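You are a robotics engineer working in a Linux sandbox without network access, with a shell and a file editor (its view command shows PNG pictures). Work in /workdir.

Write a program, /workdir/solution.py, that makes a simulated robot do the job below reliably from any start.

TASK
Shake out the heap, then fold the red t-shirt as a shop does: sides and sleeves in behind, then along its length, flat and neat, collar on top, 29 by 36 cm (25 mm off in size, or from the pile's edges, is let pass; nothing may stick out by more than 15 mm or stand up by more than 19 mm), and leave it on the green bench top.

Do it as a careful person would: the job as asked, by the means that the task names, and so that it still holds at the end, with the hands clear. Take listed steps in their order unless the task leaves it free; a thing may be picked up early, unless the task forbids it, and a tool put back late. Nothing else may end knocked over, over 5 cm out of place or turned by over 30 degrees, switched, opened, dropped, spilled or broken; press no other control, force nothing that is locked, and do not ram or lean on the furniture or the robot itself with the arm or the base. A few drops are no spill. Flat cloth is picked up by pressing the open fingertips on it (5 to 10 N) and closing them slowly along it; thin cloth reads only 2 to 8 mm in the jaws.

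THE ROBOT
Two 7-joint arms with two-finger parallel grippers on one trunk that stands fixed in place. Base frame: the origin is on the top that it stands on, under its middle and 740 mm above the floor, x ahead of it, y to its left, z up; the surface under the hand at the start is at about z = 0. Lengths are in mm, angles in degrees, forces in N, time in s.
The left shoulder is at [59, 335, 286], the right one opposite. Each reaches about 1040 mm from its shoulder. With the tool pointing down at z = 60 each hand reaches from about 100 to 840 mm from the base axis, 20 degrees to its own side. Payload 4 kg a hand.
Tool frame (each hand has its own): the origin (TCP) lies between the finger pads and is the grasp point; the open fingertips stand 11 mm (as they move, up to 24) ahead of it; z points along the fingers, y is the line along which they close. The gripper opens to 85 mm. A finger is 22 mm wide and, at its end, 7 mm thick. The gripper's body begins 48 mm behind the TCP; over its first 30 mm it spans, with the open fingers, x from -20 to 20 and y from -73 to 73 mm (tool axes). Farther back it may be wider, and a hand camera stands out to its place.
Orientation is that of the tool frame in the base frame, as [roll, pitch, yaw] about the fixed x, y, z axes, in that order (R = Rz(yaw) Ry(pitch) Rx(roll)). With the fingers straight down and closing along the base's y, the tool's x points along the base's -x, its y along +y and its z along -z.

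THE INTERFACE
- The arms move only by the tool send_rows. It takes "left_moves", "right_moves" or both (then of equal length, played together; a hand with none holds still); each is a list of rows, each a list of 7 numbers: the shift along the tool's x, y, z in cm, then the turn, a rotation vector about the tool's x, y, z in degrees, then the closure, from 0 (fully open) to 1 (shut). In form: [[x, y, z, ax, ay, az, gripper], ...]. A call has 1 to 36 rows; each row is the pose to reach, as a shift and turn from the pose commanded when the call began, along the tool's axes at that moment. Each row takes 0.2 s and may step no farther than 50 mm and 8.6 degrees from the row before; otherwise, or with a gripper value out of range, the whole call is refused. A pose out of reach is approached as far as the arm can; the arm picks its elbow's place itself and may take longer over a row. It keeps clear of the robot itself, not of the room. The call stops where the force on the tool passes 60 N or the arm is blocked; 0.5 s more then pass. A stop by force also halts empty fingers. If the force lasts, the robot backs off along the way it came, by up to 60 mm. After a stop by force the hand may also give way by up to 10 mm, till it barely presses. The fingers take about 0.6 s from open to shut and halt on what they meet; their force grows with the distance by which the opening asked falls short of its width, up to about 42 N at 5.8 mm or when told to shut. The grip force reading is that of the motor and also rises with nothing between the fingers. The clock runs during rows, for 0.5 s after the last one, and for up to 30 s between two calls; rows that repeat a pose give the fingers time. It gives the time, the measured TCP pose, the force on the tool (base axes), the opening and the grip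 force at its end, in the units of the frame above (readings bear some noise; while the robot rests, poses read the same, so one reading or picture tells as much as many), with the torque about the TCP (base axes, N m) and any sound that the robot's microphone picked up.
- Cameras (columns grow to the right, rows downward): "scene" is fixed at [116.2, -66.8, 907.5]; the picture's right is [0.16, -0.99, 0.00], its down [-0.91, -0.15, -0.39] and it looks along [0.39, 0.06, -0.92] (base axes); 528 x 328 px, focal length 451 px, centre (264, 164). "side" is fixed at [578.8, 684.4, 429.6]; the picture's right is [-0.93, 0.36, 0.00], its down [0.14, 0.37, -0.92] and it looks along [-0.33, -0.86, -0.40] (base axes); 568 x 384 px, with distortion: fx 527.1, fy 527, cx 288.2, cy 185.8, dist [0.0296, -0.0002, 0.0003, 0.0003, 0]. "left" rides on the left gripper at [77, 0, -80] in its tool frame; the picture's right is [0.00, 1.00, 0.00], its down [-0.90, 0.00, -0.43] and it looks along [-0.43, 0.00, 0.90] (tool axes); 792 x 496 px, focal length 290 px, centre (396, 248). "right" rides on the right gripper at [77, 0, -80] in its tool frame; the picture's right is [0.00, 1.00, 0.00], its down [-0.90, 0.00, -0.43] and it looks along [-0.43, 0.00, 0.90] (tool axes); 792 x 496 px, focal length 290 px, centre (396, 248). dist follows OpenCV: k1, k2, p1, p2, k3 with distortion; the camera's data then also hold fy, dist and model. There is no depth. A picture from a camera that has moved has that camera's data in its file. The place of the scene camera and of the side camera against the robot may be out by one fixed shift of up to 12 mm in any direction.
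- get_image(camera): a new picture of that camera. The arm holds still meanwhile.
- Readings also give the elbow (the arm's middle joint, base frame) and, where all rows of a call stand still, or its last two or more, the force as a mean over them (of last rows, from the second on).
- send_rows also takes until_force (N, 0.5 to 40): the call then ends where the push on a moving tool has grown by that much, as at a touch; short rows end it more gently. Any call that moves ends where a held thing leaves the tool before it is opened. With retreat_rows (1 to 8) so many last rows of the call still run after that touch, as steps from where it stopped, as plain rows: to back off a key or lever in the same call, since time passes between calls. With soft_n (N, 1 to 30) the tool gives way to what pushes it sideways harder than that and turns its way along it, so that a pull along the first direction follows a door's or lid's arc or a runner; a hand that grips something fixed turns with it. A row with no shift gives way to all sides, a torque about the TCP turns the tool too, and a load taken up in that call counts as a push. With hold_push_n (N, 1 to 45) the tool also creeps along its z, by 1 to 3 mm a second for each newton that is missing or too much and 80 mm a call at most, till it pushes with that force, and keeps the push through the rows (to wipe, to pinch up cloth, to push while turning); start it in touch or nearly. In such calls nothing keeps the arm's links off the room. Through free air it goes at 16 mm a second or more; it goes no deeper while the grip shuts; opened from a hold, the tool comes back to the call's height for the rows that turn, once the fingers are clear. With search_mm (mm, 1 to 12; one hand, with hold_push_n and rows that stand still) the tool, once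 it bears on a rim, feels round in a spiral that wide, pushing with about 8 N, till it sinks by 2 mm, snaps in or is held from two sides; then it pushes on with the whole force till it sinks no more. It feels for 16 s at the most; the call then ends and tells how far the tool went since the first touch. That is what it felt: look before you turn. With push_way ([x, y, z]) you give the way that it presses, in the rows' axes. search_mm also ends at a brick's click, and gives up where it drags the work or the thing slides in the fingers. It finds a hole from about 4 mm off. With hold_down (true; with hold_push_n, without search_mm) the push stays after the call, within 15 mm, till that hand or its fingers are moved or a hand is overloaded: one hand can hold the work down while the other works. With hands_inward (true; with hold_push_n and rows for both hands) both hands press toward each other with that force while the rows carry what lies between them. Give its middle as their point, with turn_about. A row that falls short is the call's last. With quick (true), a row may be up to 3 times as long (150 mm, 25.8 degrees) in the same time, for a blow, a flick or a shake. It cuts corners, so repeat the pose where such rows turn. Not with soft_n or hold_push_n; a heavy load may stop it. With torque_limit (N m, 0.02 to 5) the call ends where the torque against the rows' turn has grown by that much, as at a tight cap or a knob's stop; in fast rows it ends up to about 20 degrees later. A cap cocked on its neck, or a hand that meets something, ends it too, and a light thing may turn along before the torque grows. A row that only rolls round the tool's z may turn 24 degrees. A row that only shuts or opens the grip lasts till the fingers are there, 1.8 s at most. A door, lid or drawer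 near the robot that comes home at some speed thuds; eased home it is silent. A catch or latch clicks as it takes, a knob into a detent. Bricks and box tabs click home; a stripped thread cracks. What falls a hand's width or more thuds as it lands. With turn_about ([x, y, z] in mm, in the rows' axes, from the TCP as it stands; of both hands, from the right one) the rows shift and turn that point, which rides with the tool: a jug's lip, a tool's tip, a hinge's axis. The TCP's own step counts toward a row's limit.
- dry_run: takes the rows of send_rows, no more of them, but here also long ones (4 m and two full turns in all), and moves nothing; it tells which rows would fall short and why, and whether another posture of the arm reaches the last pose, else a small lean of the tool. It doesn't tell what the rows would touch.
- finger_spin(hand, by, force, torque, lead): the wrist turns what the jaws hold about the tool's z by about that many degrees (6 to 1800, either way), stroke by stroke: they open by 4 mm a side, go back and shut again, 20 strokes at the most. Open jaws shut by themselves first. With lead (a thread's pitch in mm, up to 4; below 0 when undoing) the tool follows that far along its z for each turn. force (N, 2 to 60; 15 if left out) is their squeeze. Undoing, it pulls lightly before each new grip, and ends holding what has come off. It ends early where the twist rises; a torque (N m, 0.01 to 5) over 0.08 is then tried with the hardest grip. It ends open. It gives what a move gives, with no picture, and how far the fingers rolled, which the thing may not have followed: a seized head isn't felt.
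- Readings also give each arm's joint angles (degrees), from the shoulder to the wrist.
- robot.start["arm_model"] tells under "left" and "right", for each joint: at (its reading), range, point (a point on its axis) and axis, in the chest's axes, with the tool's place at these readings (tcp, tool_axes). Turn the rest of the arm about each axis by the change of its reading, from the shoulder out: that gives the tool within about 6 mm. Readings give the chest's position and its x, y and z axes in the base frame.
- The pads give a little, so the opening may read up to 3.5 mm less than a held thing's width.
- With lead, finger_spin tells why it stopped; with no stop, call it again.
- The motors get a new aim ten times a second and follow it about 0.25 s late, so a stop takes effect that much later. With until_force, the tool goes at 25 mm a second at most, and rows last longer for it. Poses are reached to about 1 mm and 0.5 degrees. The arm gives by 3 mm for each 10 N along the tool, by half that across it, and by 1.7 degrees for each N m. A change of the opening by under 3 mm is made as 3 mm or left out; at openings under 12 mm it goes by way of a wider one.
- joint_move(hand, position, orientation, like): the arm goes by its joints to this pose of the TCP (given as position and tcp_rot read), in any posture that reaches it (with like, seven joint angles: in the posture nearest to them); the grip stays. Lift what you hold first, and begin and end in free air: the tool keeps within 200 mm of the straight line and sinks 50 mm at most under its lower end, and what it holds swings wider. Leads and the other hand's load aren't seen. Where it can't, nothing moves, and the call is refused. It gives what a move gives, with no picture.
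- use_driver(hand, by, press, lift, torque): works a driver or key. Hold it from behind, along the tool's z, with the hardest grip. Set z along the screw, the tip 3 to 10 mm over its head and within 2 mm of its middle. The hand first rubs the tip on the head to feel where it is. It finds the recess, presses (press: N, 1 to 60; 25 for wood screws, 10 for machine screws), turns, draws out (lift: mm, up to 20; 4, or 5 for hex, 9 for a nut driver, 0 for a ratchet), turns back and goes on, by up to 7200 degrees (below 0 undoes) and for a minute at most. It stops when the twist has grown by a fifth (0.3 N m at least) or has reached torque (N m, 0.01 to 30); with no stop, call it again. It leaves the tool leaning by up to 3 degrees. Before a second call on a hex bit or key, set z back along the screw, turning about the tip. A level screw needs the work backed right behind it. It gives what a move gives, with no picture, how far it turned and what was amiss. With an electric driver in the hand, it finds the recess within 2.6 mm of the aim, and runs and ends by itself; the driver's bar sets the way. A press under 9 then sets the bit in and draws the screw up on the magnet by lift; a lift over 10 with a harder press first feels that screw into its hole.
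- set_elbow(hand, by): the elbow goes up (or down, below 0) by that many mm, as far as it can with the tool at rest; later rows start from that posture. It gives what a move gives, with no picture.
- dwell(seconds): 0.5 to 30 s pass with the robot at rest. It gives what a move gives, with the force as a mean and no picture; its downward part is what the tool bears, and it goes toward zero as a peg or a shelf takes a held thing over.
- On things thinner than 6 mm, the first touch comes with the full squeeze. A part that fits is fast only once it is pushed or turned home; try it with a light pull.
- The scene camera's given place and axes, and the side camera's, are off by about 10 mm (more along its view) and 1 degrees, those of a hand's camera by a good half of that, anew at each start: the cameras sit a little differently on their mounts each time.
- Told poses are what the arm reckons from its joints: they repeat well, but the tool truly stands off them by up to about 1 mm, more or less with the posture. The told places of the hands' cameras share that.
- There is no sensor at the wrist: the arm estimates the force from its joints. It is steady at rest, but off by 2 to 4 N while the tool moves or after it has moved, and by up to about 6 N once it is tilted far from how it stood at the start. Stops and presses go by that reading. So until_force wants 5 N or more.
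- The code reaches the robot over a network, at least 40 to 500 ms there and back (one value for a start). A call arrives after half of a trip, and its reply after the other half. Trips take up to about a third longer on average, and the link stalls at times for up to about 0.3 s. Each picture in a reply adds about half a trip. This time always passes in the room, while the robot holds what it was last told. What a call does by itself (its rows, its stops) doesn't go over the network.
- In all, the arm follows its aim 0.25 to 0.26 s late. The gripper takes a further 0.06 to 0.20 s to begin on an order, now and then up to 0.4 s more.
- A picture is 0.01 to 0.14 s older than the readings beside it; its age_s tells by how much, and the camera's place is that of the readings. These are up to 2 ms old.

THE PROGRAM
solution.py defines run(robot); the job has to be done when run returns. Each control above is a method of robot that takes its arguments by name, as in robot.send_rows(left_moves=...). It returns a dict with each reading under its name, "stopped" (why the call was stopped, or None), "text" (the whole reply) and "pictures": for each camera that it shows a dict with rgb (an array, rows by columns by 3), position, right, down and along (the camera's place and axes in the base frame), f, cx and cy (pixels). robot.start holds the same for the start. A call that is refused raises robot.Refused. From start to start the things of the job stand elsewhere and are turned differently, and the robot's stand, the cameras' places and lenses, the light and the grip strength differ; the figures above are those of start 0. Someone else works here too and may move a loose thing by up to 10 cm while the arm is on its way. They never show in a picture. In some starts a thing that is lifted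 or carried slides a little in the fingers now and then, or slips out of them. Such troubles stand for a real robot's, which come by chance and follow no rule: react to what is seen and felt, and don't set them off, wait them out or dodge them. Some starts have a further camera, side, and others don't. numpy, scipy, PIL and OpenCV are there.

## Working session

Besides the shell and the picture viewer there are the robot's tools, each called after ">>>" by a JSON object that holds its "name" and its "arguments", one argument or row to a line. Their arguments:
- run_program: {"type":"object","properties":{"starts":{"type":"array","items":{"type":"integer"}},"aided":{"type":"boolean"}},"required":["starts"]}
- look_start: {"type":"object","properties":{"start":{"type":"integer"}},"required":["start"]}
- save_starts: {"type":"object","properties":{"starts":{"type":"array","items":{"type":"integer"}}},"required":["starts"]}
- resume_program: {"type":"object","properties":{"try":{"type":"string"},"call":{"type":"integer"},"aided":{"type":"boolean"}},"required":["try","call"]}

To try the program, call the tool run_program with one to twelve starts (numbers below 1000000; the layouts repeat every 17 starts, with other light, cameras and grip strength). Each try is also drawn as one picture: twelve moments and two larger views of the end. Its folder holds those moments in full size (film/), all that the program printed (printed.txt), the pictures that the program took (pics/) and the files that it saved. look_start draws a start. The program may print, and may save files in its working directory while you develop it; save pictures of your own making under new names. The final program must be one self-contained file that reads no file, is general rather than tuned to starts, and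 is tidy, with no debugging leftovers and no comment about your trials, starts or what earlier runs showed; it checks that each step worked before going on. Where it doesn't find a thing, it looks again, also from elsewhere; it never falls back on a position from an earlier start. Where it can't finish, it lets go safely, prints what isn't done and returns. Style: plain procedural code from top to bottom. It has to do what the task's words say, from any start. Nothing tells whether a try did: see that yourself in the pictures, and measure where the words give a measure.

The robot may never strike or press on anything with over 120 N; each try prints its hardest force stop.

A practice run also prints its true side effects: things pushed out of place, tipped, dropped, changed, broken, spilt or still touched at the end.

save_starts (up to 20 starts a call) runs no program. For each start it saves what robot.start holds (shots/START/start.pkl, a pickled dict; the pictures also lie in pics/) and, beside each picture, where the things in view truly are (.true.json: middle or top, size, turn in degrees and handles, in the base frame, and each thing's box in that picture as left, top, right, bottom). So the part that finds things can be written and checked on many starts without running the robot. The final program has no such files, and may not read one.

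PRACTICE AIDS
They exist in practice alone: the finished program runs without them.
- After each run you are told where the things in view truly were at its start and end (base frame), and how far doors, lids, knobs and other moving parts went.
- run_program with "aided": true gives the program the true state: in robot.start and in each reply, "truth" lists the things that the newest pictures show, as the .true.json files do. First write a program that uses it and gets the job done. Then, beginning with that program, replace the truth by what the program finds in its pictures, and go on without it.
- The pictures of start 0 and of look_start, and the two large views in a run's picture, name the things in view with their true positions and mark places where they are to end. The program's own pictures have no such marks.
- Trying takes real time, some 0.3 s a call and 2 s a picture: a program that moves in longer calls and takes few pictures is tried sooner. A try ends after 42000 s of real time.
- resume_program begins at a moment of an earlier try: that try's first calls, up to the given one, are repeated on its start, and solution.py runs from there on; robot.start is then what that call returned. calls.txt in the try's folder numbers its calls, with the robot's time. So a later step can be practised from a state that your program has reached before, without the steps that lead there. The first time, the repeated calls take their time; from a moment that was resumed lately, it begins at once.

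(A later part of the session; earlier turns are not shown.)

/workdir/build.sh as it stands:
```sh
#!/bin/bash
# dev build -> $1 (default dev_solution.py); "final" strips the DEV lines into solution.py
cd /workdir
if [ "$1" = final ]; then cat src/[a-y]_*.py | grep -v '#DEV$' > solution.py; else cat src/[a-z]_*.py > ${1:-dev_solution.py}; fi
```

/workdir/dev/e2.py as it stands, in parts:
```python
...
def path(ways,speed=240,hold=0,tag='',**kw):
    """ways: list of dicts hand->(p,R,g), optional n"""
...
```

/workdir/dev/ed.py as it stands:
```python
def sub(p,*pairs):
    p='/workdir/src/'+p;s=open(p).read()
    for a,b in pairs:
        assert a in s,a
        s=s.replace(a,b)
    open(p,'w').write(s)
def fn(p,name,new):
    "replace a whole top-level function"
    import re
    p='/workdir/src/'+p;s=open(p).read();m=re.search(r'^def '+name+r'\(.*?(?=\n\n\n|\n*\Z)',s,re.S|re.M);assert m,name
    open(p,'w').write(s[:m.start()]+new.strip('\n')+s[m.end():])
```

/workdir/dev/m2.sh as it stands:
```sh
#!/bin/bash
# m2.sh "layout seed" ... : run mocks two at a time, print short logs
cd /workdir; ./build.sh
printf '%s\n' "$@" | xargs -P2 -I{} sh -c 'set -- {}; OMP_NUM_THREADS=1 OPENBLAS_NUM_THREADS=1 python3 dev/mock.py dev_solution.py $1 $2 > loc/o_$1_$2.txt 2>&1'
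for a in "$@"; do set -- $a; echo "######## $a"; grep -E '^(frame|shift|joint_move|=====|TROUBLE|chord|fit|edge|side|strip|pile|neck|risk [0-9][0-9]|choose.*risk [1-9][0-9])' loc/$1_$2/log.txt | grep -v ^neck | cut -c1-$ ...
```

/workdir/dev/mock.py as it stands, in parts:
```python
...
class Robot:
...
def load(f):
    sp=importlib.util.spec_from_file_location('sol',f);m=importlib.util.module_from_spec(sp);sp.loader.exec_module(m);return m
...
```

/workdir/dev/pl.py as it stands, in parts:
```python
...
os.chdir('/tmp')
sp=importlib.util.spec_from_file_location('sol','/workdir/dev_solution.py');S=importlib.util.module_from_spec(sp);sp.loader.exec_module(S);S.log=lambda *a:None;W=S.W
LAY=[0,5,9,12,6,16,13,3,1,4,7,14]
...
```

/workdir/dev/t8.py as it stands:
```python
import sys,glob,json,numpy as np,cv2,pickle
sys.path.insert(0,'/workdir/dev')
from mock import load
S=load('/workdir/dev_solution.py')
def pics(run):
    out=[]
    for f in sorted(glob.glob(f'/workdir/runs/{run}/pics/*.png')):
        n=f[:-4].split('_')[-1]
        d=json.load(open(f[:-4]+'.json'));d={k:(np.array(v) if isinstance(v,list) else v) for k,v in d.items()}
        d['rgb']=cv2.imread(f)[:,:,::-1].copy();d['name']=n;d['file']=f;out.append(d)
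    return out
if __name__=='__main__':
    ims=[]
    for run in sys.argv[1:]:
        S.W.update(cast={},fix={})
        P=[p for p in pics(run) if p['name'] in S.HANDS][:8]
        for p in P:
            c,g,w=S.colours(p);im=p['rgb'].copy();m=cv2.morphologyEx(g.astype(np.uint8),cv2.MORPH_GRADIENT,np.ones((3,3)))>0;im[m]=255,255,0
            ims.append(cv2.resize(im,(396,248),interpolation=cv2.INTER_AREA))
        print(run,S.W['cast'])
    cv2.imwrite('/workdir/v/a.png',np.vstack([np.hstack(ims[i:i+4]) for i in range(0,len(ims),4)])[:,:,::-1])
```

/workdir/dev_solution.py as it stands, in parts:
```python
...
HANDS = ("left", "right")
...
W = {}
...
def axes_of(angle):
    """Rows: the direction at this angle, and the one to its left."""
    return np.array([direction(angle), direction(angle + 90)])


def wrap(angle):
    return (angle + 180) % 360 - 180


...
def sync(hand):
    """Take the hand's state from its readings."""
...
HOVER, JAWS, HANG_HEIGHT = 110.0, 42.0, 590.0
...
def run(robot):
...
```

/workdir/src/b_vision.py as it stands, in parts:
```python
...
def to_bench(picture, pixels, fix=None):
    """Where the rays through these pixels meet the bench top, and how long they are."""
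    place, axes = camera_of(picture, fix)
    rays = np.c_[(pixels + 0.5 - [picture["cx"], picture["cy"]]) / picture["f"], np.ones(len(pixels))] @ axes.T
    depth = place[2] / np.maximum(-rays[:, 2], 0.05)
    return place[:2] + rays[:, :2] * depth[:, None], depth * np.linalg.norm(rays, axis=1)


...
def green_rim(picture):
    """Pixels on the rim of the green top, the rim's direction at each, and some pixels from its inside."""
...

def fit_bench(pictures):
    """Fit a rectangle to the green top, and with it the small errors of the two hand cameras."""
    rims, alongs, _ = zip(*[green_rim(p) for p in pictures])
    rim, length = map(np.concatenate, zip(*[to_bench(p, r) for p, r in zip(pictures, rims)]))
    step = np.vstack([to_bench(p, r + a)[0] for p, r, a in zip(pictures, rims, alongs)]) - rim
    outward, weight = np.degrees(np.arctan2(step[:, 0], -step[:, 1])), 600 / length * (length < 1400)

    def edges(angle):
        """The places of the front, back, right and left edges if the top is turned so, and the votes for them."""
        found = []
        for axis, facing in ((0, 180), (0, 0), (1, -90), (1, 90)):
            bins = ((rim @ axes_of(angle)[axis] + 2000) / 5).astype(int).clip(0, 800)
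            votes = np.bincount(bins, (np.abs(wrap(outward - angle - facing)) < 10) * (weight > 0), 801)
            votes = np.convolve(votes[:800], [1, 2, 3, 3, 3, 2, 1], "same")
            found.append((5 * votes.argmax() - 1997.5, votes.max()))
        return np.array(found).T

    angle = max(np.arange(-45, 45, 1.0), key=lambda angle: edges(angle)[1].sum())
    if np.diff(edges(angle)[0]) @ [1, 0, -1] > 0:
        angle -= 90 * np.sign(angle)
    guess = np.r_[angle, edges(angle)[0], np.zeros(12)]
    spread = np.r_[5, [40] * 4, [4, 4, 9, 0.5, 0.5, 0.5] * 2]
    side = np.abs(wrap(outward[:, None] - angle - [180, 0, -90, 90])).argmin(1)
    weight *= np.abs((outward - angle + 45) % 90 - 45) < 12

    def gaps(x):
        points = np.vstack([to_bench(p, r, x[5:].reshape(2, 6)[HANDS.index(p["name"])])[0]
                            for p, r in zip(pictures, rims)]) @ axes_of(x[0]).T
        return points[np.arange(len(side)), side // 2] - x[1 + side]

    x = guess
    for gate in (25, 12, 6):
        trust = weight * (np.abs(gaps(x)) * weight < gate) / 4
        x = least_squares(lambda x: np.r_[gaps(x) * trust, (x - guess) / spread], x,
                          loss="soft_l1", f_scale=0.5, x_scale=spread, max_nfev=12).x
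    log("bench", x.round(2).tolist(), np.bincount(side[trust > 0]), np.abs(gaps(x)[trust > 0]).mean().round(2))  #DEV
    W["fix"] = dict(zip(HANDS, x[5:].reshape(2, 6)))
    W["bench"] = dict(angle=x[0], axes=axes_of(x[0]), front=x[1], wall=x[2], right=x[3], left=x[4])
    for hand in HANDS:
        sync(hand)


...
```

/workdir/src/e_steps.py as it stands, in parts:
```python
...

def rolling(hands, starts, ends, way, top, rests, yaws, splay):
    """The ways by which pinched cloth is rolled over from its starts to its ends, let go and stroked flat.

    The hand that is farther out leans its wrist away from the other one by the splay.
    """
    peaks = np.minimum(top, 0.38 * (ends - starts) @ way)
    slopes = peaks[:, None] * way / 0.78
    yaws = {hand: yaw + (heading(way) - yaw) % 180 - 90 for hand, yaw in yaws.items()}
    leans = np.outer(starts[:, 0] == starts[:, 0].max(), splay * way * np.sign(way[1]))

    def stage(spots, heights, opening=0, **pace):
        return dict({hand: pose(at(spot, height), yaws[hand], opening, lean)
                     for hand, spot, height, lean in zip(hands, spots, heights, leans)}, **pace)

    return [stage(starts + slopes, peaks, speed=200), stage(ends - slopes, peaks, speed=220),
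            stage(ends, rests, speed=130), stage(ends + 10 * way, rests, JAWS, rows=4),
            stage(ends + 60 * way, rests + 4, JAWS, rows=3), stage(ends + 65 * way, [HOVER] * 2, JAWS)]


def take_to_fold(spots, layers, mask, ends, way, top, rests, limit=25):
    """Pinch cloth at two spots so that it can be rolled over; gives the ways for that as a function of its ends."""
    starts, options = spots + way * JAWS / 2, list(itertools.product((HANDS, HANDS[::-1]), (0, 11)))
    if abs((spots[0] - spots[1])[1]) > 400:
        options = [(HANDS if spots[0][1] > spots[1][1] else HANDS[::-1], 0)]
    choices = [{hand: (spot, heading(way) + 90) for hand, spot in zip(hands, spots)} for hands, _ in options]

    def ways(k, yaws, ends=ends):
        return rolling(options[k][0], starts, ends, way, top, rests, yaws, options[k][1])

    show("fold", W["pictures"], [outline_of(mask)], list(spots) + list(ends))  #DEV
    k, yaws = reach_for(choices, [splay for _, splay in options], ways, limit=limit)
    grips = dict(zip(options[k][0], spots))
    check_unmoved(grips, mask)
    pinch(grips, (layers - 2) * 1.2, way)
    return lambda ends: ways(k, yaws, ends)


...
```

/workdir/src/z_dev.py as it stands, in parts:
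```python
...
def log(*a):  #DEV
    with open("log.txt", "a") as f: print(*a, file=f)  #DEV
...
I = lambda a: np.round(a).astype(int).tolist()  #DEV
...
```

```bash
cd /workdir; cat dev/t9.py | cut -c1-250; ls runs; python3 - <<'E'
import sys; sys.path.insert(0,'dev')
from ed import *
fn('b_vision.py','fit_bench','''def fit_bench(pictures):
    """Fit a rectangle to the green top, and with it the small errors of the two hand cameras."""
    rims, alongs, insides = zip(*[green_rim(p) for p in pictures])
    rim, length = map(np.concatenate, zip(*[to_bench(p, r) for p, r in zip(pictures, rims)]))
    step = np.vstack([to_bench(p, r + a)[0] for p, r, a in zip(pictures, rims, alongs)]) - rim
    outward, weight = np.degrees(np.arctan2(step[:, 0], -step[:, 1])), 600 / length * (length < 1400)
    inside, far = map(np.concatenate, zip(*[to_bench(p, i[::7]) for p, i in zip(pictures, insides)]))
    inside = np.unique(np.round(inside[far < 1400] / 20), axis=0) * 20

    def edges(angle):
        """The places of the front, back, right and left edges if the top is turned so, and the votes for them."""
        found = []
        for out, facing in zip(np.kron(axes_of(angle), [[-1], [1]]), (180, 0, -90, 90)):
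            bins = ((rim @ out + 2000) / 5).astype(int).clip(0, 800)
            votes = np.bincount(bins, (np.abs(wrap(outward - angle - facing)) < 10) * (weight > 0), 801)
            votes = np.convolve(votes[:800], [1, 2, 3, 3, 3, 2, 1], "same")
            nearest, farthest = np.percentile(inside @ out, [94, 99.7])
            votes[:int((nearest + 2000) / 5)] = 0
            found.append((5 * votes.argmax() - 1997.5 if votes.max() > 250 else farthest, votes.max()))
        return np.array(found).T * [[-1, 1, -1, 1], [1, 1, 1, 1]]

    angle = max(np.arange(-45, 45, 1.0), key=lambda angle: edges(angle)[1].sum())
    if np.diff(edges(angle)[0]) @ [1, 0, -1] > 0:
        angle -= 90 * np.sign(angle)
    guess = np.r_[angle, edges(angle)[0], np.zeros(12)]
    spread = np.r_[5, [40] * 4, [4, 4, 9, 0.5, 0.5, 0.5] * 2]
    side = np.abs(wrap(outward[:, None] - angle - [180, 0, -90, 90])).argmin(1)
    weight *= (np.abs((outward - angle + 45) % 90 - 45) < 12) & (edges(angle)[1][side] > 250)

    def gaps(x):
        points = np.vstack([to_bench(p, r, x[5:].reshape(2, 6)[HANDS.index(p["name"])])[0]
                            for p, r in zip(pictures, rims)]) @ axes_of(x[0]).T
        return points[np.arange(len(side)), side // 2] - x[1 + side]

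    x = guess
    for gate in (25, 12, 6):
        trust = weight * (np.abs(gaps(x)) * weight < gate) / 4
        x = least_squares(lambda x: np.r_[gaps(x) * trust, (x - guess) / spread], x,
                          loss="soft_l1", f_scale=0.5, x_scale=spread, max_nfev=12).x
    log("bench", x.round(2).tolist(), I(edges(angle)[1]), np.bincount(side[trust > 0]), np.abs(gaps(x)[trust > 0]).mean().round(2))  #DEV
    W["fix"] = dict(zip(HANDS, x[5:].reshape(2, 6)))
    W["bench"] = dict(angle=x[0], axes=axes_of(x[0]), front=x[1], wall=x[2], right=x[3], left=x[4])
    for hand in HANDS:
        sync(hand)
''')
E
grep -h '^bench' runs/0{09,10}*/log.txt | cut -c1-200
```

```text
import sys,time; sys.path.insert(0,'/workdir/dev')
from t8 import *
ims=[]
S.log=lambda *a:print(*a) if a[0] in('bench','frame') else None;S.sync=lambda h:None
for run in sys.argv[1:]:
    S.W.clear();S.W.update(cast={},fix={},state={h:np.array([0,0,0,0,85.]) for h in S.HANDS},shoulder={'left':np.array([60,330.]),'right':np.array([60,-330.])},reply={'clock':0})
    P=[S.labelled(p,p['name']) for p in pics(run) if p['name'] in S.HANDS][:8]
    t=time.process_time();S.fit_bench(P);S.map_room(P);S.plan_frame(1);S.plan_frame(-1);print(round(time.process_time()-t,1),'s')
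    im=S.topview(P);im[np.abs(S.W['room'])<2.1]=255,255,0;im[cv2.morphologyEx(S.W['top'].astype(np.uint8),cv2.MORPH_GRADIENT,np.ones((2,2)))>0]=0,255,255
    cv2.polylines(im,[np.int32((S.outline_of(S.shirt_mask(P[-6:],True))-S.CORNER)[:,::-1]/2)],True,(255,255,255))
    ims.append(im[120:620,80:880][::-1,::-1])
p=P[-1];im=p['rgb'].copy();im[~p['free']]//=2;im[~p['free'],2]+=60;cv2.imwrite('/workdir/v/b.png',im[:,:,::-1])
ims+=[ims[0]*0]*(len(ims)%2)
cv2.imwrite('/workdir/v/a.png',np.vstack([np.hstack(ims[i:i+2]) for i in range(0,len(ims),2)])[:,:,::-1])
002_start1
003_start0
004_start0
004_start1
004_start12
004_start13
004_start14
004_start16
004_start3
004_start4
004_start5
004_start6
004_start7
004_start9
005_start0
005_start11
005_start12
005_start2
005_start5
005_start9
006_start0
006_start11
006_start12
006_start2
006_start5
006_start9
007_start0
007_start11
007_start12
007_start2
007_start5
007_start9
008_start0
008_start11
008_start16
008_start2
008_start5
008_start9
009_start0
009_start11
009_start16
009_start2
009_start5
009_start9
010_start11
010_start12
010_start13
010_start2
010_start5
010_start9
011_start11
012_start2
bench [0.05, -43.94, 741.64, -842.66, 441.53, 0.47, -4.47, 5.66, 0.49, 0.01, -0.18, -3.31, 2.67, -5.97, 0.04, -0.22, -0.7] [457 992 193 782] 1.08
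bench [-0.01, -43.94, 741.92, -840.67, 442.92, 7.62, 0.92, -1.16, 0.27, -0.41, 0.1, 2.54, -5.9, -7.9, 0.04, -0.55, -0.02] [450 906 194 837] 1.16
bench [-0.07, -97.02, 690.7, -840.6, 444.92, 6.69, 1.98, 1.82, 0.07, 0.37, -0.61, -4.16, 2.94, -18.56, 0.07, 0.11, 0.27] [ 374 1421  179  707] 1.08
bench [-0.29, -45.66, 742.09, -839.08, 444.91, 7.86, -2.25, -2.66, -0.05, -0.45, 0.18, -1.87, 3.05, 19.51, 0.47, -0.11, 0.13] [434 960 186 767] 1.19
bench [-0.04, -47.45, 740.5, -793.05, 494.33, -2.36, 5.89, -4.47, -0.09, 0.15, 0.12, 5.58, -0.48, 0.18, 0.32, 0.61, -0.17] [445 906 185 693] 1.17
bench [0.11, -43.71, 739.34, -889.4, 391.8, -1.48, 6.74, -2.16, -0.51, 0.2, 0.14, -5.47, 2.19, 2.32, -0.32, -0.71, -0.19] [409 957 188 844] 1.18
bench [0.03, -43.9, 741.82, -841.43, 442.6, 7.29, 1.52, -1.1, 0.33, -0.38, 0.05, 2.86, -6.13, -7.92, 0.02, -0.55, -0.03] [450 904 202 845] 1.18
bench [-0.08, -45.86, 740.91, -440.58, 844.61, -2.68, -1.46, -4.43, 0.51, 0.2, -0.11, 3.81, -1.18, 11.36, -0.62, -0.19, 0.33] [427 893 597 329] 1.14
bench [0.34, -152.74, 641.87, -851.41, 443.18, -3.92, -2.44, 3.26, -0.32, -0.14, -0.69, 1.22, 2.62, -6.32, 0.37, -0.2, 0.45] [ 491 1605  166  434] 1.23
bench [-0.28, -45.74, 742.17, -839.14, 444.88, 7.82, -2.24, -2.75, -0.05, -0.44, 0.17, -2.05, 3.13, 19.49, 0.47, -0.1, 0.13] [438 952 190 767] 1.18
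bench [-0.04, -47.29, 740.64, -792.81, 494.43, -2.41, 6.61, -4.33, -0.01, 0.16, 0.13, 5.86, -0.16, 0.29, 0.34, 0.57, -0.16] [462 907 176 688] 1.16
bench [0.07, -43.73, 739.58, -888.99, 392.44, -1.38, 7.54, -2.29, -0.46, 0.16, 0.18, -5.75, 2.18, 2.01, -0.31, -0.69, -0.16] [442 927 192 829] 1.2
```

```bash
cd /workdir; ./build.sh; cat > dev/sv.py <<'E'
import sys,os;sys.path.insert(0,'/workdir/dev')
import mock,numpy as np,multiprocessing as mp
def job(n):
    m=mock.load('/workdir/dev_solution.py');os.chdir('/tmp');out=[];m.log=lambda *a:out.append(' '.join(map(str,a))[:170]) if a[0] in('bench','frame','risk','lane') else None
    r=mock.Robot(n,1);m.fold_shirt=lambda p:None
    try:m.run(r)
    except Exception as e:out.append(repr(e))
    return f'## {n} wall {r.wall:.0f} end {r.end:.0f}\n'+'\n'.join(out+r.ev)
with mp.Pool(2) as p:print(*p.map(job,map(int,sys.argv[1:])),sep='\n')
E
OMP_NUM_THREADS=1 python3 dev/sv.py 3 1 4 7 14 12; python3 dev/t9.py 010_start11 010_start12 010_start13 010_start2 2>&1 | grep -v frame | cut -c1-220
```

```text
The shirt is shaken out and folded.
The shirt is shaken out and folded.
The shirt is shaken out and folded.
The shirt is shaken out and folded.
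The shirt is shaken out and folded.
The shirt is shaken out and folded.
## 3 wall 538 end 540
risk 5 left short 5 row 3 at [409, 299, 250, 180, 85, 0, 0] q [44, 10, 46, 107, -8, 66, -175]; left joint 7 0 row 3 at [409, 299, 250, 180, 85, 0, 0]
bench [0.01, -238.5, 536.15, -720.0, 537.9, -3.36, -5.28, 6.15, -0.06, -0.04, 0.1, -7.11, 0.69, 4.64, -0.29, 0.5, 0.0] [1183, 4953, 0, 795] [ 472 1655    0  267] 1.11
lane [(52, [360, 0]), (53, [360, 0]), (53, [360, 0]), (53, [360, 0]), (53, [360, 0])]
lane [(55, [380, 60]), (55, [380, 60]), (55, [380, 60]), (55, [380, 60]), (55, [380, 60])]
frame 1 {'cost': 228, 'origin': [94, -184], 'angle': 6, 'extent': 427} [445, 380]
frame -1 {'cost': 228, 'origin': [94, 176], 'angle': -6, 'extent': 427} [380, 445]
frame 0 {'cost': 139, 'origin': [142, 152], 'angle': 9, 'extent': 385} [415, 295]
## 1 wall 438 end 739
bench [-44.93, -340.75, 437.3, -452.55, 737.71, -1.79, 2.29, -4.18, 0.46, 0.06, -0.16, 2.51, -3.81, 0.52, 0.36, 0.37, -0.39] [920, 3978, 0, 1764] [ 363 1381    0  610] 1.
lane [(62, [360, 220]), (47, [380, 180]), (70, [360, 140]), (87, [360, 120]), (90, [380, 80])]
lane [(166, [300, 260]), (120, [320, 200]), (107, [360, 180]), (113, [420, 160]), (112, [460, 120])]
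frame 1 {'cost': 359, 'origin': [160, 248], 'angle': 15, 'extent': 430} [585, 425]
frame -1 {'cost': 187, 'origin': [112, 260], 'angle': 0, 'extent': 428} [465, 425]
frame 0 {'cost': 81, 'origin': [214, 368], 'angle': -15, 'extent': 475} [525, 365]
## 4 wall 488 end 690
bench [-45.0, -292.33, 486.46, -523.26, 688.62, 1.76, -1.88, -4.4, 0.04, -0.65, 0.02, -0.73, 0.76, -1.1, -0.14, -0.35, -0.16] [1091, 4409, 0, 2458] [ 434 1473    0  853] 
lane [(56, [380, 180]), (61, [380, 100]), (87, [360, 80]), (110, [400, 0]), (117, [320, 80])]
lane [(134, [300, 200]), (93, [360, 160]), (108, [400, 140]), (124, [460, 80]), (129, [400, 140])]
frame 1 {'cost': 224, 'origin': [148, 92], 'angle': -42, 'extent': 419} [430, 400]
frame -1 {'cost': 143, 'origin': [148, 164], 'angle': -21, 'extent': 383} [420, 380]
frame 0 {'cost': 57, 'origin': [154, 224], 'angle': -21, 'extent': 485} [535, 375]
## 7 wall 538 end 640
bench [-45.06, -242.16, 536.52, -608.52, 638.2, -5.12, 4.06, 3.99, -0.48, -0.35, 0.3, -1.75, -4.26, -3.83, 0.38, -0.47, -0.25] [789, 3525, 0, 2114] [ 457 1484    0  899] 
lane [(52, [380, 100]), (68, [380, 40]), (97, [380, -20]), (122, [400, -80]), (141, [280, 40])]
lane [(100, [320, 140]), (87, [380, 120]), (109, [420, 60]), (126, [460, 0]), (151, [320, 120])]
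frame 1 {'cost': 126, 'origin': [178, 80], 'angle': -45, 'extent': 430} [435, 435]
frame -1 {'cost': 142, 'origin': [130, 128], 'angle': -21, 'extent': 423} [460, 420]
frame 0 {'cost': 32, 'origin': [166, 212], 'angle': -24, 'extent': 530} [580, 420]
## 14 wall 438 end 640
bench [-44.93, -340.94, 437.31, -579.83, 638.84, -2.53, -0.01, -5.52, -0.23, 0.11, 0.31, -0.64, 0.37, -2.36, 0.08, -0.03, 0.21] [1308, 2831, 0, 3186] [ 473  950    0 1063
lane [(93, [320, 180]), (122, [320, 100]), (122, [320, 40]), (147, [300, 40]), (141, [280, 40])]
lane [(170, [260, 220]), (137, [320, 200]), (137, [360, 140]), (159, [360, 120]), (151, [320, 120])]
frame 1 {'cost': 437, 'origin': [118, 116], 'angle': -39, 'extent': 418} [435, 375]
frame -1 {'cost': 378, 'origin': [88, 176], 'angle': -9, 'extent': 368} [405, 365]
frame 0 {'cost': 95, 'origin': [136, 248], 'angle': -15, 'extent': 440} [490, 330]
## 12 wall 738 end 840
risk 5 right short 5 row 8 at [530, -330, 250, 180, 85, 0, 0] q [-9, 24, -13, 84, 6, 72, 175]; right joint 7 0 row 7 at [513, -291, 248, 180, 85, 0, 0]
bench [0.0, -42.68, 736.89, -438.03, 839.42, -3.14, 1.98, -0.21, 0.23, 0.57, -0.28, -1.94, -3.37, 4.5, -0.27, -0.04, -0.12] [1111, 1981, 1938, 645] [404 668 669 215] 1.14
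lane [(26, [420, 180]), (25, [420, 180]), (25, [420, 180]), (25, [420, 180]), (25, [420, 180])]
lane [(135, [320, 140]), (135, [320, 140]), (135, [320, 140]), (135, [320, 140]), (135, [320, 140])]
frame 1 {'cost': 119, 'origin': [244, 104], 'angle': 6, 'extent': 465} [495, 430]
frame -1 {'cost': 76, 'origin': [256, 224], 'angle': 6, 'extent': 423} [460, 420]
frame 0 {'cost': 20, 'origin': [202, 152], 'angle': 12, 'extent': 530} [585, 425]
bench [0.03, -43.9, 741.82, -841.43, 442.6, 7.29, 1.52, -1.1, 0.33, -0.38, 0.05, 2.86, -6.13, -7.92, 0.02, -0.55, -0.03] [1220, 2468, 586, 2371] [450 904 202 845] 1.18
9.0 s
bench [-0.08, -45.86, 740.91, -440.58, 844.61, -2.68, -1.46, -4.43, 0.51, 0.2, -0.11, 3.81, -1.18, 11.36, -0.62, -0.19, 0.33] [1101, 2439, 1563, 919] [427 893 597 329] 1.14
8.4 s
bench [0.34, -152.74, 641.87, -851.41, 443.18, -3.92, -2.44, 3.26, -0.32, -0.14, -0.69, 1.22, 2.62, -6.32, 0.37, -0.2, 0.45] [1130, 4579, 458, 1046] [ 491 1605  166  434] 1.23
8.6 s
bench [-0.28, -45.74, 742.17, -839.14, 444.88, 7.82, -2.24, -2.75, -0.05, -0.44, 0.17, -2.05, 3.13, 19.49, 0.47, -0.1, 0.13] [670, 2709, 567, 2155] [438 952 190 767] 1.18
8.1 s
```

```bash
cd /workdir; python3 - <<'E'
import sys; sys.path.insert(0,'dev')
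from ed import *
sub('e_steps.py',("rests, yaws, splay):","rests, yaws, splay, stroke):"),
("stage(ends + 60 * way, rests + 4, JAWS, rows=3), stage(ends + 65 * way, [HOVER] * 2, JAWS)]","stage(ends + stroke * way, rests + 4, JAWS, rows=3), stage(ends + (stroke + 5) * way, [HOVER] * 2, JAWS)]"),
("list(itertools.product((HANDS, HANDS[::-1]), (0, 11)))","list(itertools.product((HANDS, HANDS[::-1]), (0, 11), (60,)))"),
("options = [(HANDS if spots[0][1] > spots[1][1] else HANDS[::-1], 0)]","options = [(HANDS if spots[0][1] > spots[1][1] else HANDS[::-1], 0, stroke) for stroke in (60, 25)]"),
("for hands, _ in options]","for hands, *_ in options]"),
("yaws, options[k][1])","yaws, *options[k][1:])"),
("[splay for _, splay in options]","[splay - stroke for _, splay, stroke in options]"))
E
HUNG=2 N=12 timeout 570 dev/m2.sh "7 1" "13 1" "12 1" "4 1" "3 1" "1 1" 2>&1 | cut -c1-200 | grep -v ^frame
```

```text
######## 7 1
joint_move right [39, -26, 2, 96, 2, 100, 8] [-19, -29, -17, 96, -14, 104, 44] 31.7
===== 0 31.7
fit [(1187, np.float64(1.0), [135, 541, 249]), (664, np.float64(0.69), [291, -27, -106]), (327, np.float64(0.45), [71, 498, -107])]
edge [17, 12] bow 11 share 1.0
choose 15 of 16 risk 181 rows 37 left joint 4 3 row 13 at [240, -377, 110, 45, 42, 7, 7]; left room -24 row 30 at [133, -269, 9, 45, 42, 0, 0]; right 
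choose 102 of 432 risk 63 rows 32 left short 10 row 4 at [568, -2, 267, 45, 62, 15, 4] q [40, 59, 14, 16, -1, 117, -77]; left joint 6 0 row 3 at [552,
choose 54 of 432 risk 89 rows 51 left room 12 row 27 at [629, -53, 0, 90, 42, 0, 18]; right short 25 row 27 at [240, -377, 0, -135, 42, 7, 7] q [-146,
TROUBLE the arms can't do it from here
joint_move right [-19, -29, -17, 96, -14, 104, 44] [-19, -29, -17, 96, -14, 104, 44] 42.7
Not done: the shirt is not folded.
clock 318 awake 251 compute 29.6 real 386
######## 13 1
===== 0 24.2
fit [(1440, np.float64(0.99), [195, 159, 231]), (784, np.float64(0.69), [347, 172, -433]), (354, np.float64(0.46), [132, 436, 15])]
edge [8, 13] bow 11 share 0.99
===== 1 41.2
strip [671, 273] [14, 9] [3, 5] widths [273, 274, 267, 269, 272, 272, 271, 266, 251]
===== 2 63.9
pile [345, 292] [2, 4] [19, 4] widths [288, 288, 292, 285]
The shirt is shaken out and folded.
clock 64 awake 25 compute 13.9 real 50
######## 12 1
===== 0 26.1
fit [(1142, np.float64(1.0), [6, 433, -137]), (682, np.float64(0.7), [209, 218, 502]), (321, np.float64(0.45), [68, 616, 161])]
edge [12, 15] bow 8 share 1.0
choose 3 of 8 risk 88 rows 32 right short 55 row 6 at [646, 33, 185, 96, 52, -2, 20] q [29, 70, -39, 2, 36, 117, 65]; right joint 4 0 row 3 at [590, 3
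choose 36 of 216 risk 54 rows 48 right short 19 row 15 at [622, 34, 235, -18, 58, 7, 17] q [27, 67, 29, 2, -45, 117, -50]; right joint 6 0 row 10 at [
choose 93 of 216 risk 11 rows 35 right room 3 row 11 at [683, 31, 0, 51, 42, 12, 14]
risk 11 right room 3 row 8 at [683, 31, 110, 51, 42, 12, 14]
risk 11 right room 3 row 3 at [683, 31, 0, 51, 42, 12, 14]
===== 1 44.5
Not done: dev.
clock 65 awake 21 compute 17.4 real 46
######## 4 1
joint_move right [24, 5, -10, 73, 4, 99, 36] [1, 7, -37, 72, 7, 99, 32] 29.1
===== 0 29.1
fit [(999, np.float64(1.0), [-21, 138, -238]), (686, np.float64(0.75), [184, 232, 426]), (491, np.float64(0.74), [248, -108, 328])]
edge [14, 15] bow 8 share 1.0
choose 3 of 8 risk 22 rows 28 right room -8 row 10 at [399, -203, 0, 69, 42, 8, 20]
choose 90 of 216 risk 17 rows 29 right room -3 row 11 at [380, -196, 12, 69, 32, -4, 19]
===== 1 46.9
strip [669, 294] [10, 2] [4, 6] widths [265, 288, 292, 285, 294, 293, 292, 286, 273]
choose 11 of 16 risk 31 rows 45 right short 4 row 17 at [233, -243, 0, -23, 42, 10, -4] q [2, 34, -20, 145, 29, 11, -71]; right joint 4 0 row 15 at [2
Not done: dev.
89.3 right HIT room -58
clock 96 awake 29 compute 23.4 real 65
######## 3 1
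joint_move right [4, 4, 10, 74, -1, 99, 102] [47, 50, 144, 104, -44, 111, -161] 32.5
===== 0 34.2
fit [(1110, np.float64(0.98), [186, 191, 205]), (658, np.float64(0.68), [343, 112, -462]), (380, np.float64(0.48), [120, 445, -49])]
edge [15, 19] bow 14 share 0.98
choose 2 of 8 risk 64 rows 46 left room -7 row 22 at [471, 92, 110, 97, 42, -2, 21]; right joint 7 0 row 0 at [358, -422, 363, -242, 83, -6, -11]; rig
choose 69 of 216 risk 59 rows 46 left room -5 row 22 at [471, 92, 110, 97, 42, -16, 20]; right joint 7 0 row 0 at [358, -422, 363, -242, 83, -7, -11];
TROUBLE an arm fell short
joint_move right [31, 4, 41, 74, -3, 99, 105] [47, 50, 144, 104, -44, 111, -161] 57.2
===== 1 58.9
Not done: the shirt is not folded.
37.6 right SHORT 94 [  53.   45.  135.   95.  -43.  109. -175.]
41.7 right HIT room -2
62.3 right SHORT 93 [  53.   45.  135.   96.  -43.  109. -175.]
107.0 right SHORT 115 [  51.   46.  138.   98.  -43.  109. -175.]
clock 279 awake 165 compute 37.8 real 271
######## 1 1
===== 0 24.4
fit [(1168, np.float64(1.0), [0, 253, -119]), (662, np.float64(0.69), [203, 101, 537]), (356, np.float64(0.46), [64, 469, 161])]
edge [12, 13] bow 9 share 1.0
===== 1 40.0
strip [669, 290] [10, 4] [1, 9] widths [271, 278, 276, 282, 284, 288, 288, 279, 274]
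choose 15 of 16 risk 40 rows 48 arms -24 row/balls [28, 10, 11] at [153, 294, 85, -1, 0, 0, 0] [354, 290, 85, -1, 0, 0, 11]
choose 423 of 432 risk 39 rows 48 arms -23 row/balls [29, 10, 9] at [152, 318, 85, -1, 0, 0, 0] [354, 315, 85, -1, 0, 0, 11]
choose 345 of 432 risk 40 rows 48 arms -24 row/balls [28, 10, 11] at [153, 294, 85, -1, 0, 0, 0] [354, 290, 85, -1, 0, 0, 11]
shift [118, 241] -1 to [168, 201] -11 19
Not done: dev.
clock 80 awake 31 compute 19.6 real 61
```

```bash
cd /workdir; ./build.sh solution.py; cp -r src dev/src_wave3; python3 -c "import ast;ast.parse(open('solution.py').read())"; (N=60 nohup dev/m2.sh "7 2" "4 2" "1 2" "3 2" "14 2" "12 2" "13 2" "16 2" "9 2" "7 3" "4 3" "1 3" "3 3" "14 3" > loc/batch1.txt 2>&1 &)
```

```text
(no output)
```

>>> {"name": "run_program", "arguments": {
  "starts": [17,22,26,23,30,29],
  "aided": true
}}

```text
start 17: the program ran to its end; ended at 314 s after 105 calls; force stops 0; side effects: none; picture: runs/013_start17/film.png
truly, at the start (base frame, mm): green bench top top [348.0, -199.0, 0.0], turned 90.0 degrees; red t-shirt middle [428.0, 259.0, 44.0], its own corners (two of the hem, then the upper outer ends) [[520.0, 236.0, 5.0], [411.0, 245.0, 2.0], [548.0, 353.0, 12.0], [472.0, 179.0, 1.0]], the middle of its top edge [335.0, 327.0, 4.0], 12% lying open; twine spool middle [588.0, 575.0, 39.0], turned 90.0 degrees; red tape gun middle [257.0, 569.0, 29.0], turned 10.0 degrees
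truly, at the end (base frame, mm): green bench top top [348.0, -199.0, 0.0], turned 90.0 degrees; red t-shirt middle [416.0, -156.0, 6.0], its own corners (two of the hem, then the upper outer ends) [[468.0, 180.0, 2.0], [135.0, 100.0, 2.0], [296.0, -416.0, 9.0], [666.0, -175.0, 1.0]], the middle of its top edge [506.0, -446.0, 7.0], 82% lying open; blue shorts middle [475.0, -700.0, 33.0], its own corners (two of the hem, then the upper outer ends) [[520.0, -711.0, 1.0], [511.0, -581.0, 1.0], [407.0, -582.0, 6.0], [381.0, -731.0, 2.0]], the middle of its top edge [454.0, -625.0, 1.0], 18% lying open
truly, parts that move: brown carton right top flap turns from 90 (shut) to 0 (open) degrees: -0 at the start, -0 to -0 on the way, -0 at the end; brown carton right wall turns from 90 (shut) to 0 (open) degrees: 2 at the start, 2 to 2 on the way, 2 at the end
Not done: the shirt is not folded.

start 22: the program ran to its end; ended at 301 s after 130 calls; force stops 0; side effects: none; picture: runs/013_start22/film.png
truly, at the start (base frame, mm): green bench top top [348.0, -149.0, 0.0], turned 90.0 degrees; red t-shirt middle [406.0, 313.0, 44.0], its own corners (two of the hem, then the upper outer ends) [[500.0, 307.0, 5.0], [392.0, 296.0, 2.0], [505.0, 428.0, 12.0], [464.0, 243.0, 1.0]], the middle of its top edge [301.0, 363.0, 4.0], 12% lying open
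truly, at the end (base frame, mm): green bench top top [348.0, -149.0, 0.0], turned 90.0 degrees; red t-shirt middle [402.0, 259.0, 12.0], its own corners (two of the hem, then the upper outer ends) [[369.0, 456.0, 4.0], [518.0, 412.0, 13.0], [378.0, 248.0, 6.0], [455.0, 279.0, 10.0]], the middle of its top edge [443.0, 406.0, 6.0], 29% lying open
The shirt is shaken out and folded.

start 26: the program ran to its end; ended at 302 s after 97 calls; force stops 0; side effects: none; picture: runs/013_start26/film.png
truly, at the start (base frame, mm): green bench top top [348.0, -249.0, 0.0], turned 90.0 degrees; red t-shirt middle [419.0, 195.0, 44.0], its own corners (two of the hem, then the upper outer ends) [[511.0, 216.0, 5.0], [411.0, 174.0, 2.0], [481.0, 333.0, 12.0], [496.0, 145.0, 1.0]], the middle of its top edge [305.0, 212.0, 4.0], 12% lying open
truly, at the end (base frame, mm): green bench top top [348.0, -249.0, 0.0], turned 90.0 degrees; red t-shirt middle [355.0, -71.0, 5.0], its own corners (two of the hem, then the upper outer ends) [[243.0, -463.0, 4.0], [602.0, -369.0, 3.0], [629.0, 166.0, 4.0], [327.0, 65.0, 8.0]], the middle of its top edge [259.0, 223.0, 2.0], 78% lying open; blue shorts middle [475.0, -750.0, 33.0], its own corners (two of the hem, then the upper outer ends) [[520.0, -761.0, 1.0], [511.0, -631.0, 1.0], [407.0, -632.0, 6.0], [381.0, -781.0, 2.0]], the middle of its top edge [454.0, -675.0, 1.0], 18% lying open; red tape gun middle [257.0, 519.0, 29.0], turned 10.0 degrees
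truly, parts that move: brown carton right top flap turns from 90 (shut) to 0 (open) degrees: -0 at the start, -0 to -0 on the way, -0 at the end; brown carton back top flap turns from 90 (shut) to 0 (open) degrees: 0 at the start, 0 to 0 on the way, 0 at the end
Not done: the shirt is not folded.

start 23: the program ran to its end; ended at 232 s after 113 calls; force stops 0; side effects: none; picture: runs/013_start23/film.png
truly, at the start (base frame, mm): green bench top top [298.0, -249.0, 0.0], turned 90.0 degrees; red t-shirt middle [499.0, 243.0, 44.0], its own corners (two of the hem, then the upper outer ends) [[593.0, 252.0, 5.0], [489.0, 223.0, 2.0], [579.0, 372.0, 12.0], [568.0, 183.0, 1.0]], the middle of its top edge [388.0, 274.0, 4.0], 12% lying open
truly, at the end (base frame, mm): green bench top top [298.0, -249.0, 0.0], turned 90.0 degrees; red t-shirt middle [352.0, -317.0, 13.0], its own corners (two of the hem, then the upper outer ends) [[444.0, -473.0, 21.0], [327.0, -516.0, 7.0], [422.0, -344.0, 23.0], [326.0, -293.0, 5.0]], the middle of its top edge [385.0, -471.0, 18.0], 28% lying open
truly, parts that move: brown carton right top flap turns from 90 (shut) to 0 (open) degrees: -0 at the start, -0 to -0 on the way, -0 at the end; brown carton back top flap turns from 90 (shut) to 0 (open) degrees: 0 at the start, 0 to 0 on the way, 0 at the end; brown carton right wall turns from 90 (shut) to 0 (open) degrees: 2 at the start, 2 to 2 on the way, 2 at the end
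The shirt is shaken out and folded.

start 30: the program ran to its end; ended at 144 s after 64 calls; force stops 0; side effects: none; picture: runs/013_start30/film.png
truly, at the start (base frame, mm): green bench top top [248.0, -199.0, 0.0], turned 90.0 degrees; red t-shirt middle [425.0, 228.0, 44.0], its own corners (two of the hem, then the upper outer ends) [[519.0, 241.0, 5.0], [416.0, 208.0, 2.0], [499.0, 361.0, 12.0], [497.0, 172.0, 1.0]], the middle of its top edge [313.0, 254.0, 4.0], 12% lying open
truly, at the end (base frame, mm): green bench top top [248.0, -199.0, 0.0], turned 90.0 degrees; red t-shirt middle [263.0, -193.0, 7.0], its own corners (two of the hem, then the upper outer ends) [[25.0, 173.0, 13.0], [330.0, -88.0, 2.0], [206.0, -583.0, 27.0], [507.0, 22.0, 1.0]], the middle of its top edge [452.0, -348.0, 2.0], 60% lying open; blue shorts middle [375.0, -701.0, 33.0], its own corners (two of the hem, then the upper outer ends) [[420.0, -711.0, 1.0], [411.0, -581.0, 1.0], [307.0, -582.0, 6.0], [281.0, -731.0, 2.0]], the middle of its top edge [354.0, -625.0, 1.0], 18% lying open; red tape gun middle [157.0, 569.0, 29.0], turned 10.0 degrees
Not done: the shirt is not folded (an arm fell short).

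start 29: the program ran to its end; ended at 341 s after 102 calls; force stops 0; side effects: none; picture: runs/013_start29/film.png
truly, at the start (base frame, mm): green bench top top [348.0, 201.0, 0.0], turned 90.0 degrees; red t-shirt middle [522.0, 673.0, 44.0], its own corners (two of the hem, then the upper outer ends) [[616.0, 686.0, 4.0], [513.0, 653.0, 2.0], [595.0, 806.0, 12.0], [594.0, 617.0, 1.0]], the middle of its top edge [410.0, 699.0, 4.0], 12% lying open; blue shorts middle [474.0, -300.0, 33.0], its own corners (two of the hem, then the upper outer ends) [[520.0, -311.0, 1.0], [511.0, -181.0, 1.0], [406.0, -182.0, 6.0], [381.0, -331.0, 2.0]], the middle of its top edge [454.0, -225.0, 1.0], 18% lying open
truly, at the end (base frame, mm): green bench top top [348.0, 201.0, 0.0], turned 90.0 degrees; red t-shirt middle [357.0, 204.0, 5.0], its own corners (two of the hem, then the upper outer ends) [[431.0, 95.0, 2.0], [184.0, -163.0, 18.0], [653.0, 46.0, 5.0], [247.0, 548.0, 23.0]], the middle of its top edge [553.0, 402.0, 2.0], 68% lying open; blue shorts middle [474.0, -300.0, 33.0], its own corners (two of the hem, then the upper outer ends) [[520.0, -311.0, 1.0], [511.0, -181.0, 1.0], [407.0, -182.0, 6.0], [381.0, -331.0, 2.0]], the middle of its top edge [454.0, -225.0, 1.0], 18% lying open; red tape gun middle [257.0, 969.0, 29.0], turned 10.0 degrees
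Not done: the shirt is not folded.
```

```bash
cd /workdir; for s in 17 22 26 23 30 29; do echo "### $s"; grep -E '^(frame|shift|=====|TROUBLE|chord|fit|edge|side|strip|pile|neck|hem slid|joint_move)' runs/013_start$s/log.txt | sed 's/np.float64//g' | cut -c1-130; done
```

```text
### 17
frame 1 {'cost': 6, 'origin': [172, -160], 'angle': 9, 'extent': 511} [590, 495]
frame -1 {'cost': 46, 'origin': [226, 68], 'angle': 0, 'extent': 465} [485, 485]
frame 0 {'cost': 10, 'origin': [160, -172], 'angle': -6, 'extent': 572} [505, 580]
===== None 21.7
chord 338 False
chord 602 True
===== 0 138.2
fit [(1108, (0.89), [61, 427, -337]), (217, (0.4), [137, 327, 110]), (274, (0.57), [271, -215, -190])]
neck 0.047
edge [-402, 1071] bow 62 share 0.89
side 1 1.0 0.0 turn -31
side -1 1.0 0.0 turn 67
===== 0 190.9
fit [(1135, (0.99), [352, 341, -329]), (688, (0.74), [180, 397, 367]), (365, (0.45), [62, 614, -78])]
neck -0.013
edge [20, -72] bow 11 share 0.99
side 1 0.98 1.0 turn 6
side -1 0.0 0.96 turn -165
===== 0 227.0
fit [(1192, (0.98), [2, 356, -284]), (398, (0.47), [71, 579, 7]), (603, (0.65), [208, 177, 357])]
neck 0.026
edge [14, 41] bow 4 share 0.98
side 1 1.0 0.94 turn -3
side -1 0.0 0.0 turn -171
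===== 0 267.2
fit [(747, (0.62), [-2, 303, -297]), (804, (0.66), [185, 308, 393]), (477, (0.55), [56, 660, -121])]
neck -0.031
edge [65, -14] bow 7 share 0.66
side 1 0.0 0.0 turn -177
side -1 0.83 0.67 turn -2
### 22
frame 1 {'cost': 20, 'origin': [172, -208], 'angle': 12, 'extent': 511} [590, 485]
frame -1 {'cost': 17, 'origin': [220, 116], 'angle': -12, 'extent': 511} [435, 565]
frame 0 {'cost': 11, 'origin': [202, -124], 'angle': -6, 'extent': 530} [460, 540]
===== None 20.0
chord 322 False
chord 620 True
===== 0 137.7
fit [(1479, (1.0), [43, 519, -410]), (298, (0.44), [108, 511, -76]), (172, (0.36), [136, 458, 31])]
neck 0.052
edge [-302, 377] bow 57 share 1.0
side 1 1.0 0.0 turn -46
side -1 1.0 0.0 turn 172
===== 0 171.7
fit [(1382, (0.98), [343, 266, -304]), (740, (0.65), [191, 303, 355]), (354, (0.44), [51, 566, -100])]
neck -0.01
edge [10, -41] bow 3 share 0.98
side 1 0.94 1.0 turn 5
side -1 0.0 0.76 turn -151
===== 0 201.3
fit [(1449, (0.99), [-11, 297, -252]), (765, (0.68), [196, 266, 412]), (365, (0.47), [51, 558, -14])]
neck 0.074
edge [9, 25] bow 15 share 0.99
neck 0.074
side 1 1.0 1.0 turn -1
side -1 0.0 0.0 turn -156
===== 0 232.3
fit [(1381, (0.99), [-13, 267, -270]), (769, (0.7), [194, 262, 394]), (289, (0.44), [51, 542, -42])]
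neck 0.004
edge [15, 16] bow 4 share 0.99
neck 0.004
===== 1 260.3
strip [685, 284] [16, 5] [3, 5] widths [276, 277, 274, 276, 277, 280, 286, 288, 285]
hem slid [ 2. -3.  0.  6.] lanes [-425, -225] hem [493, 493, -468, -174]
===== 2 298.6
pile [342, 296] [2, 1] [3, 3] widths [291, 295, 300, 296]
### 26
frame 1 {'cost': 6, 'origin': [172, -148], 'angle': 9, 'extent': 511} [590, 495]
frame -1 {'cost': 49, 'origin': [238, 20], 'angle': -3, 'extent': 465} [455, 490]
frame 0 {'cost': 10, 'origin': [184, -136], 'angle': -6, 'extent': 548} [480, 555]
===== None 18.0
chord 487 False
chord 482 False
chord 545 True
===== 0 161.0
fit [(529, (0.53), [17, 267, -476]), (447, (0.52), [169, 215, 190]), (223, (0.38), [140, 378, 112])]
chord 563 False
chord 615 True
===== 0 268.6
fit [(1429, (0.99), [127, 533, 72]), (253, (0.42), [63, 475, -249]), (165, (0.36), [33, 399, -351])]
neck -0.006
edge [-275, 391] bow 54 share 0.99
side 1 0.89 0.0 turn -157
side -1 1.0 0.0 turn 55
### 23
frame 1 {'cost': 9, 'origin': [160, -172], 'angle': 15, 'extent': 511} [590, 435]
frame -1 {'cost': 61, 'origin': [232, 20], 'angle': 0, 'extent': 420} [425, 425]
frame 0 {'cost': 20, 'origin': [148, -244], 'angle': 15, 'extent': 530} [580, 420]
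===== None 19.8
chord 656 True
===== 0 98.8
fit [(1445, (1.0), [147, 400, 80]), (291, (0.44), [82, 453, -248]), (219, (0.39), [55, 420, -364])]
neck -0.01
edge [-248, 389] bow 41 share 1.0
side 1 1.0 0.0 turn -172
side -1 1.0 0.0 turn 39
===== 0 137.6
fit [(1445, (1.0), [198, 183, 244]), (752, (0.68), [352, 239, -420]), (390, (0.46), [129, 493, 48])]
neck 0.05
edge [10, -29] bow 4 share 1.0
side 1 0.0 0.6 turn 166
side -1 1.0 1.0 turn -2
===== 0 171.2
fit [(1427, (1.0), [195, 197, 206]), (721, (0.67), [348, 217, -456]), (400, (0.49), [136, 466, -14])]
neck 0.001
edge [22, 16] bow 6 share 1.0
neck 0.001
===== 1 195.8
strip [694, 282] [16, 4] [6, 2] widths [284, 278, 277, 283, 283, 279, 278, 273, 270]
hem slid [ 0.  0. -2. -2.] lanes [146, 354] hem [536, 539, 107, 387]
===== 2 231.1
pile [350, 290] [2, 2] [6, 2] widths [289, 294, 292, 285]
### 30
frame 1 {'cost': 48, 'origin': [118, -172], 'angle': 15, 'extent': 511} [585, 430]
frame -1 {'cost': 103, 'origin': [118, 116], 'angle': -15, 'extent': 511} [430, 585]
frame 0 {'cost': 32, 'origin': [106, -196], 'angle': 12, 'extent': 530} [585, 425]
===== None 17.4
chord 348 False
chord 597 True
TROUBLE an arm fell short
TROUBLE an arm fell short
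TROUBLE an arm fell short
TROUBLE an arm fell short
TROUBLE an arm fell short
TROUBLE an arm fell short
TROUBLE an arm fell short
TROUBLE an arm fell short
TROUBLE an arm fell short
TROUBLE an arm fell short
TROUBLE an arm fell short
### 29
frame 1 {'cost': 133, 'origin': [226, 128], 'angle': 12, 'extent': 511} [555, 430]
frame -1 {'cost': 36, 'origin': [196, 296], 'angle': -15, 'extent': 511} [450, 590]
frame 0 {'cost': 13, 'origin': [196, 212], 'angle': -6, 'extent': 535} [465, 545]
===== None 23.1
chord 320 True
TROUBLE the way is not free
===== 0 114.6
fit [(372, (0.64), [131, 265, 277]), (261, (0.52), [17, 147, -189]), (102, (0.46), [226, -201, 370])]
chord 398 False
TROUBLE the way is not free
===== 0 188.0
fit [(593, (0.72), [59, 344, -126]), (528, (0.68), [113, 374, 275]), (79, (0.4), [284, -322, -14])]
chord 639 True
===== 0 260.8
fit [(717, (0.62), [137, 432, 490]), (383, (0.48), [2, 177, -130]), (348, (0.57), [210, -7, 509])]
chord 633 True
```

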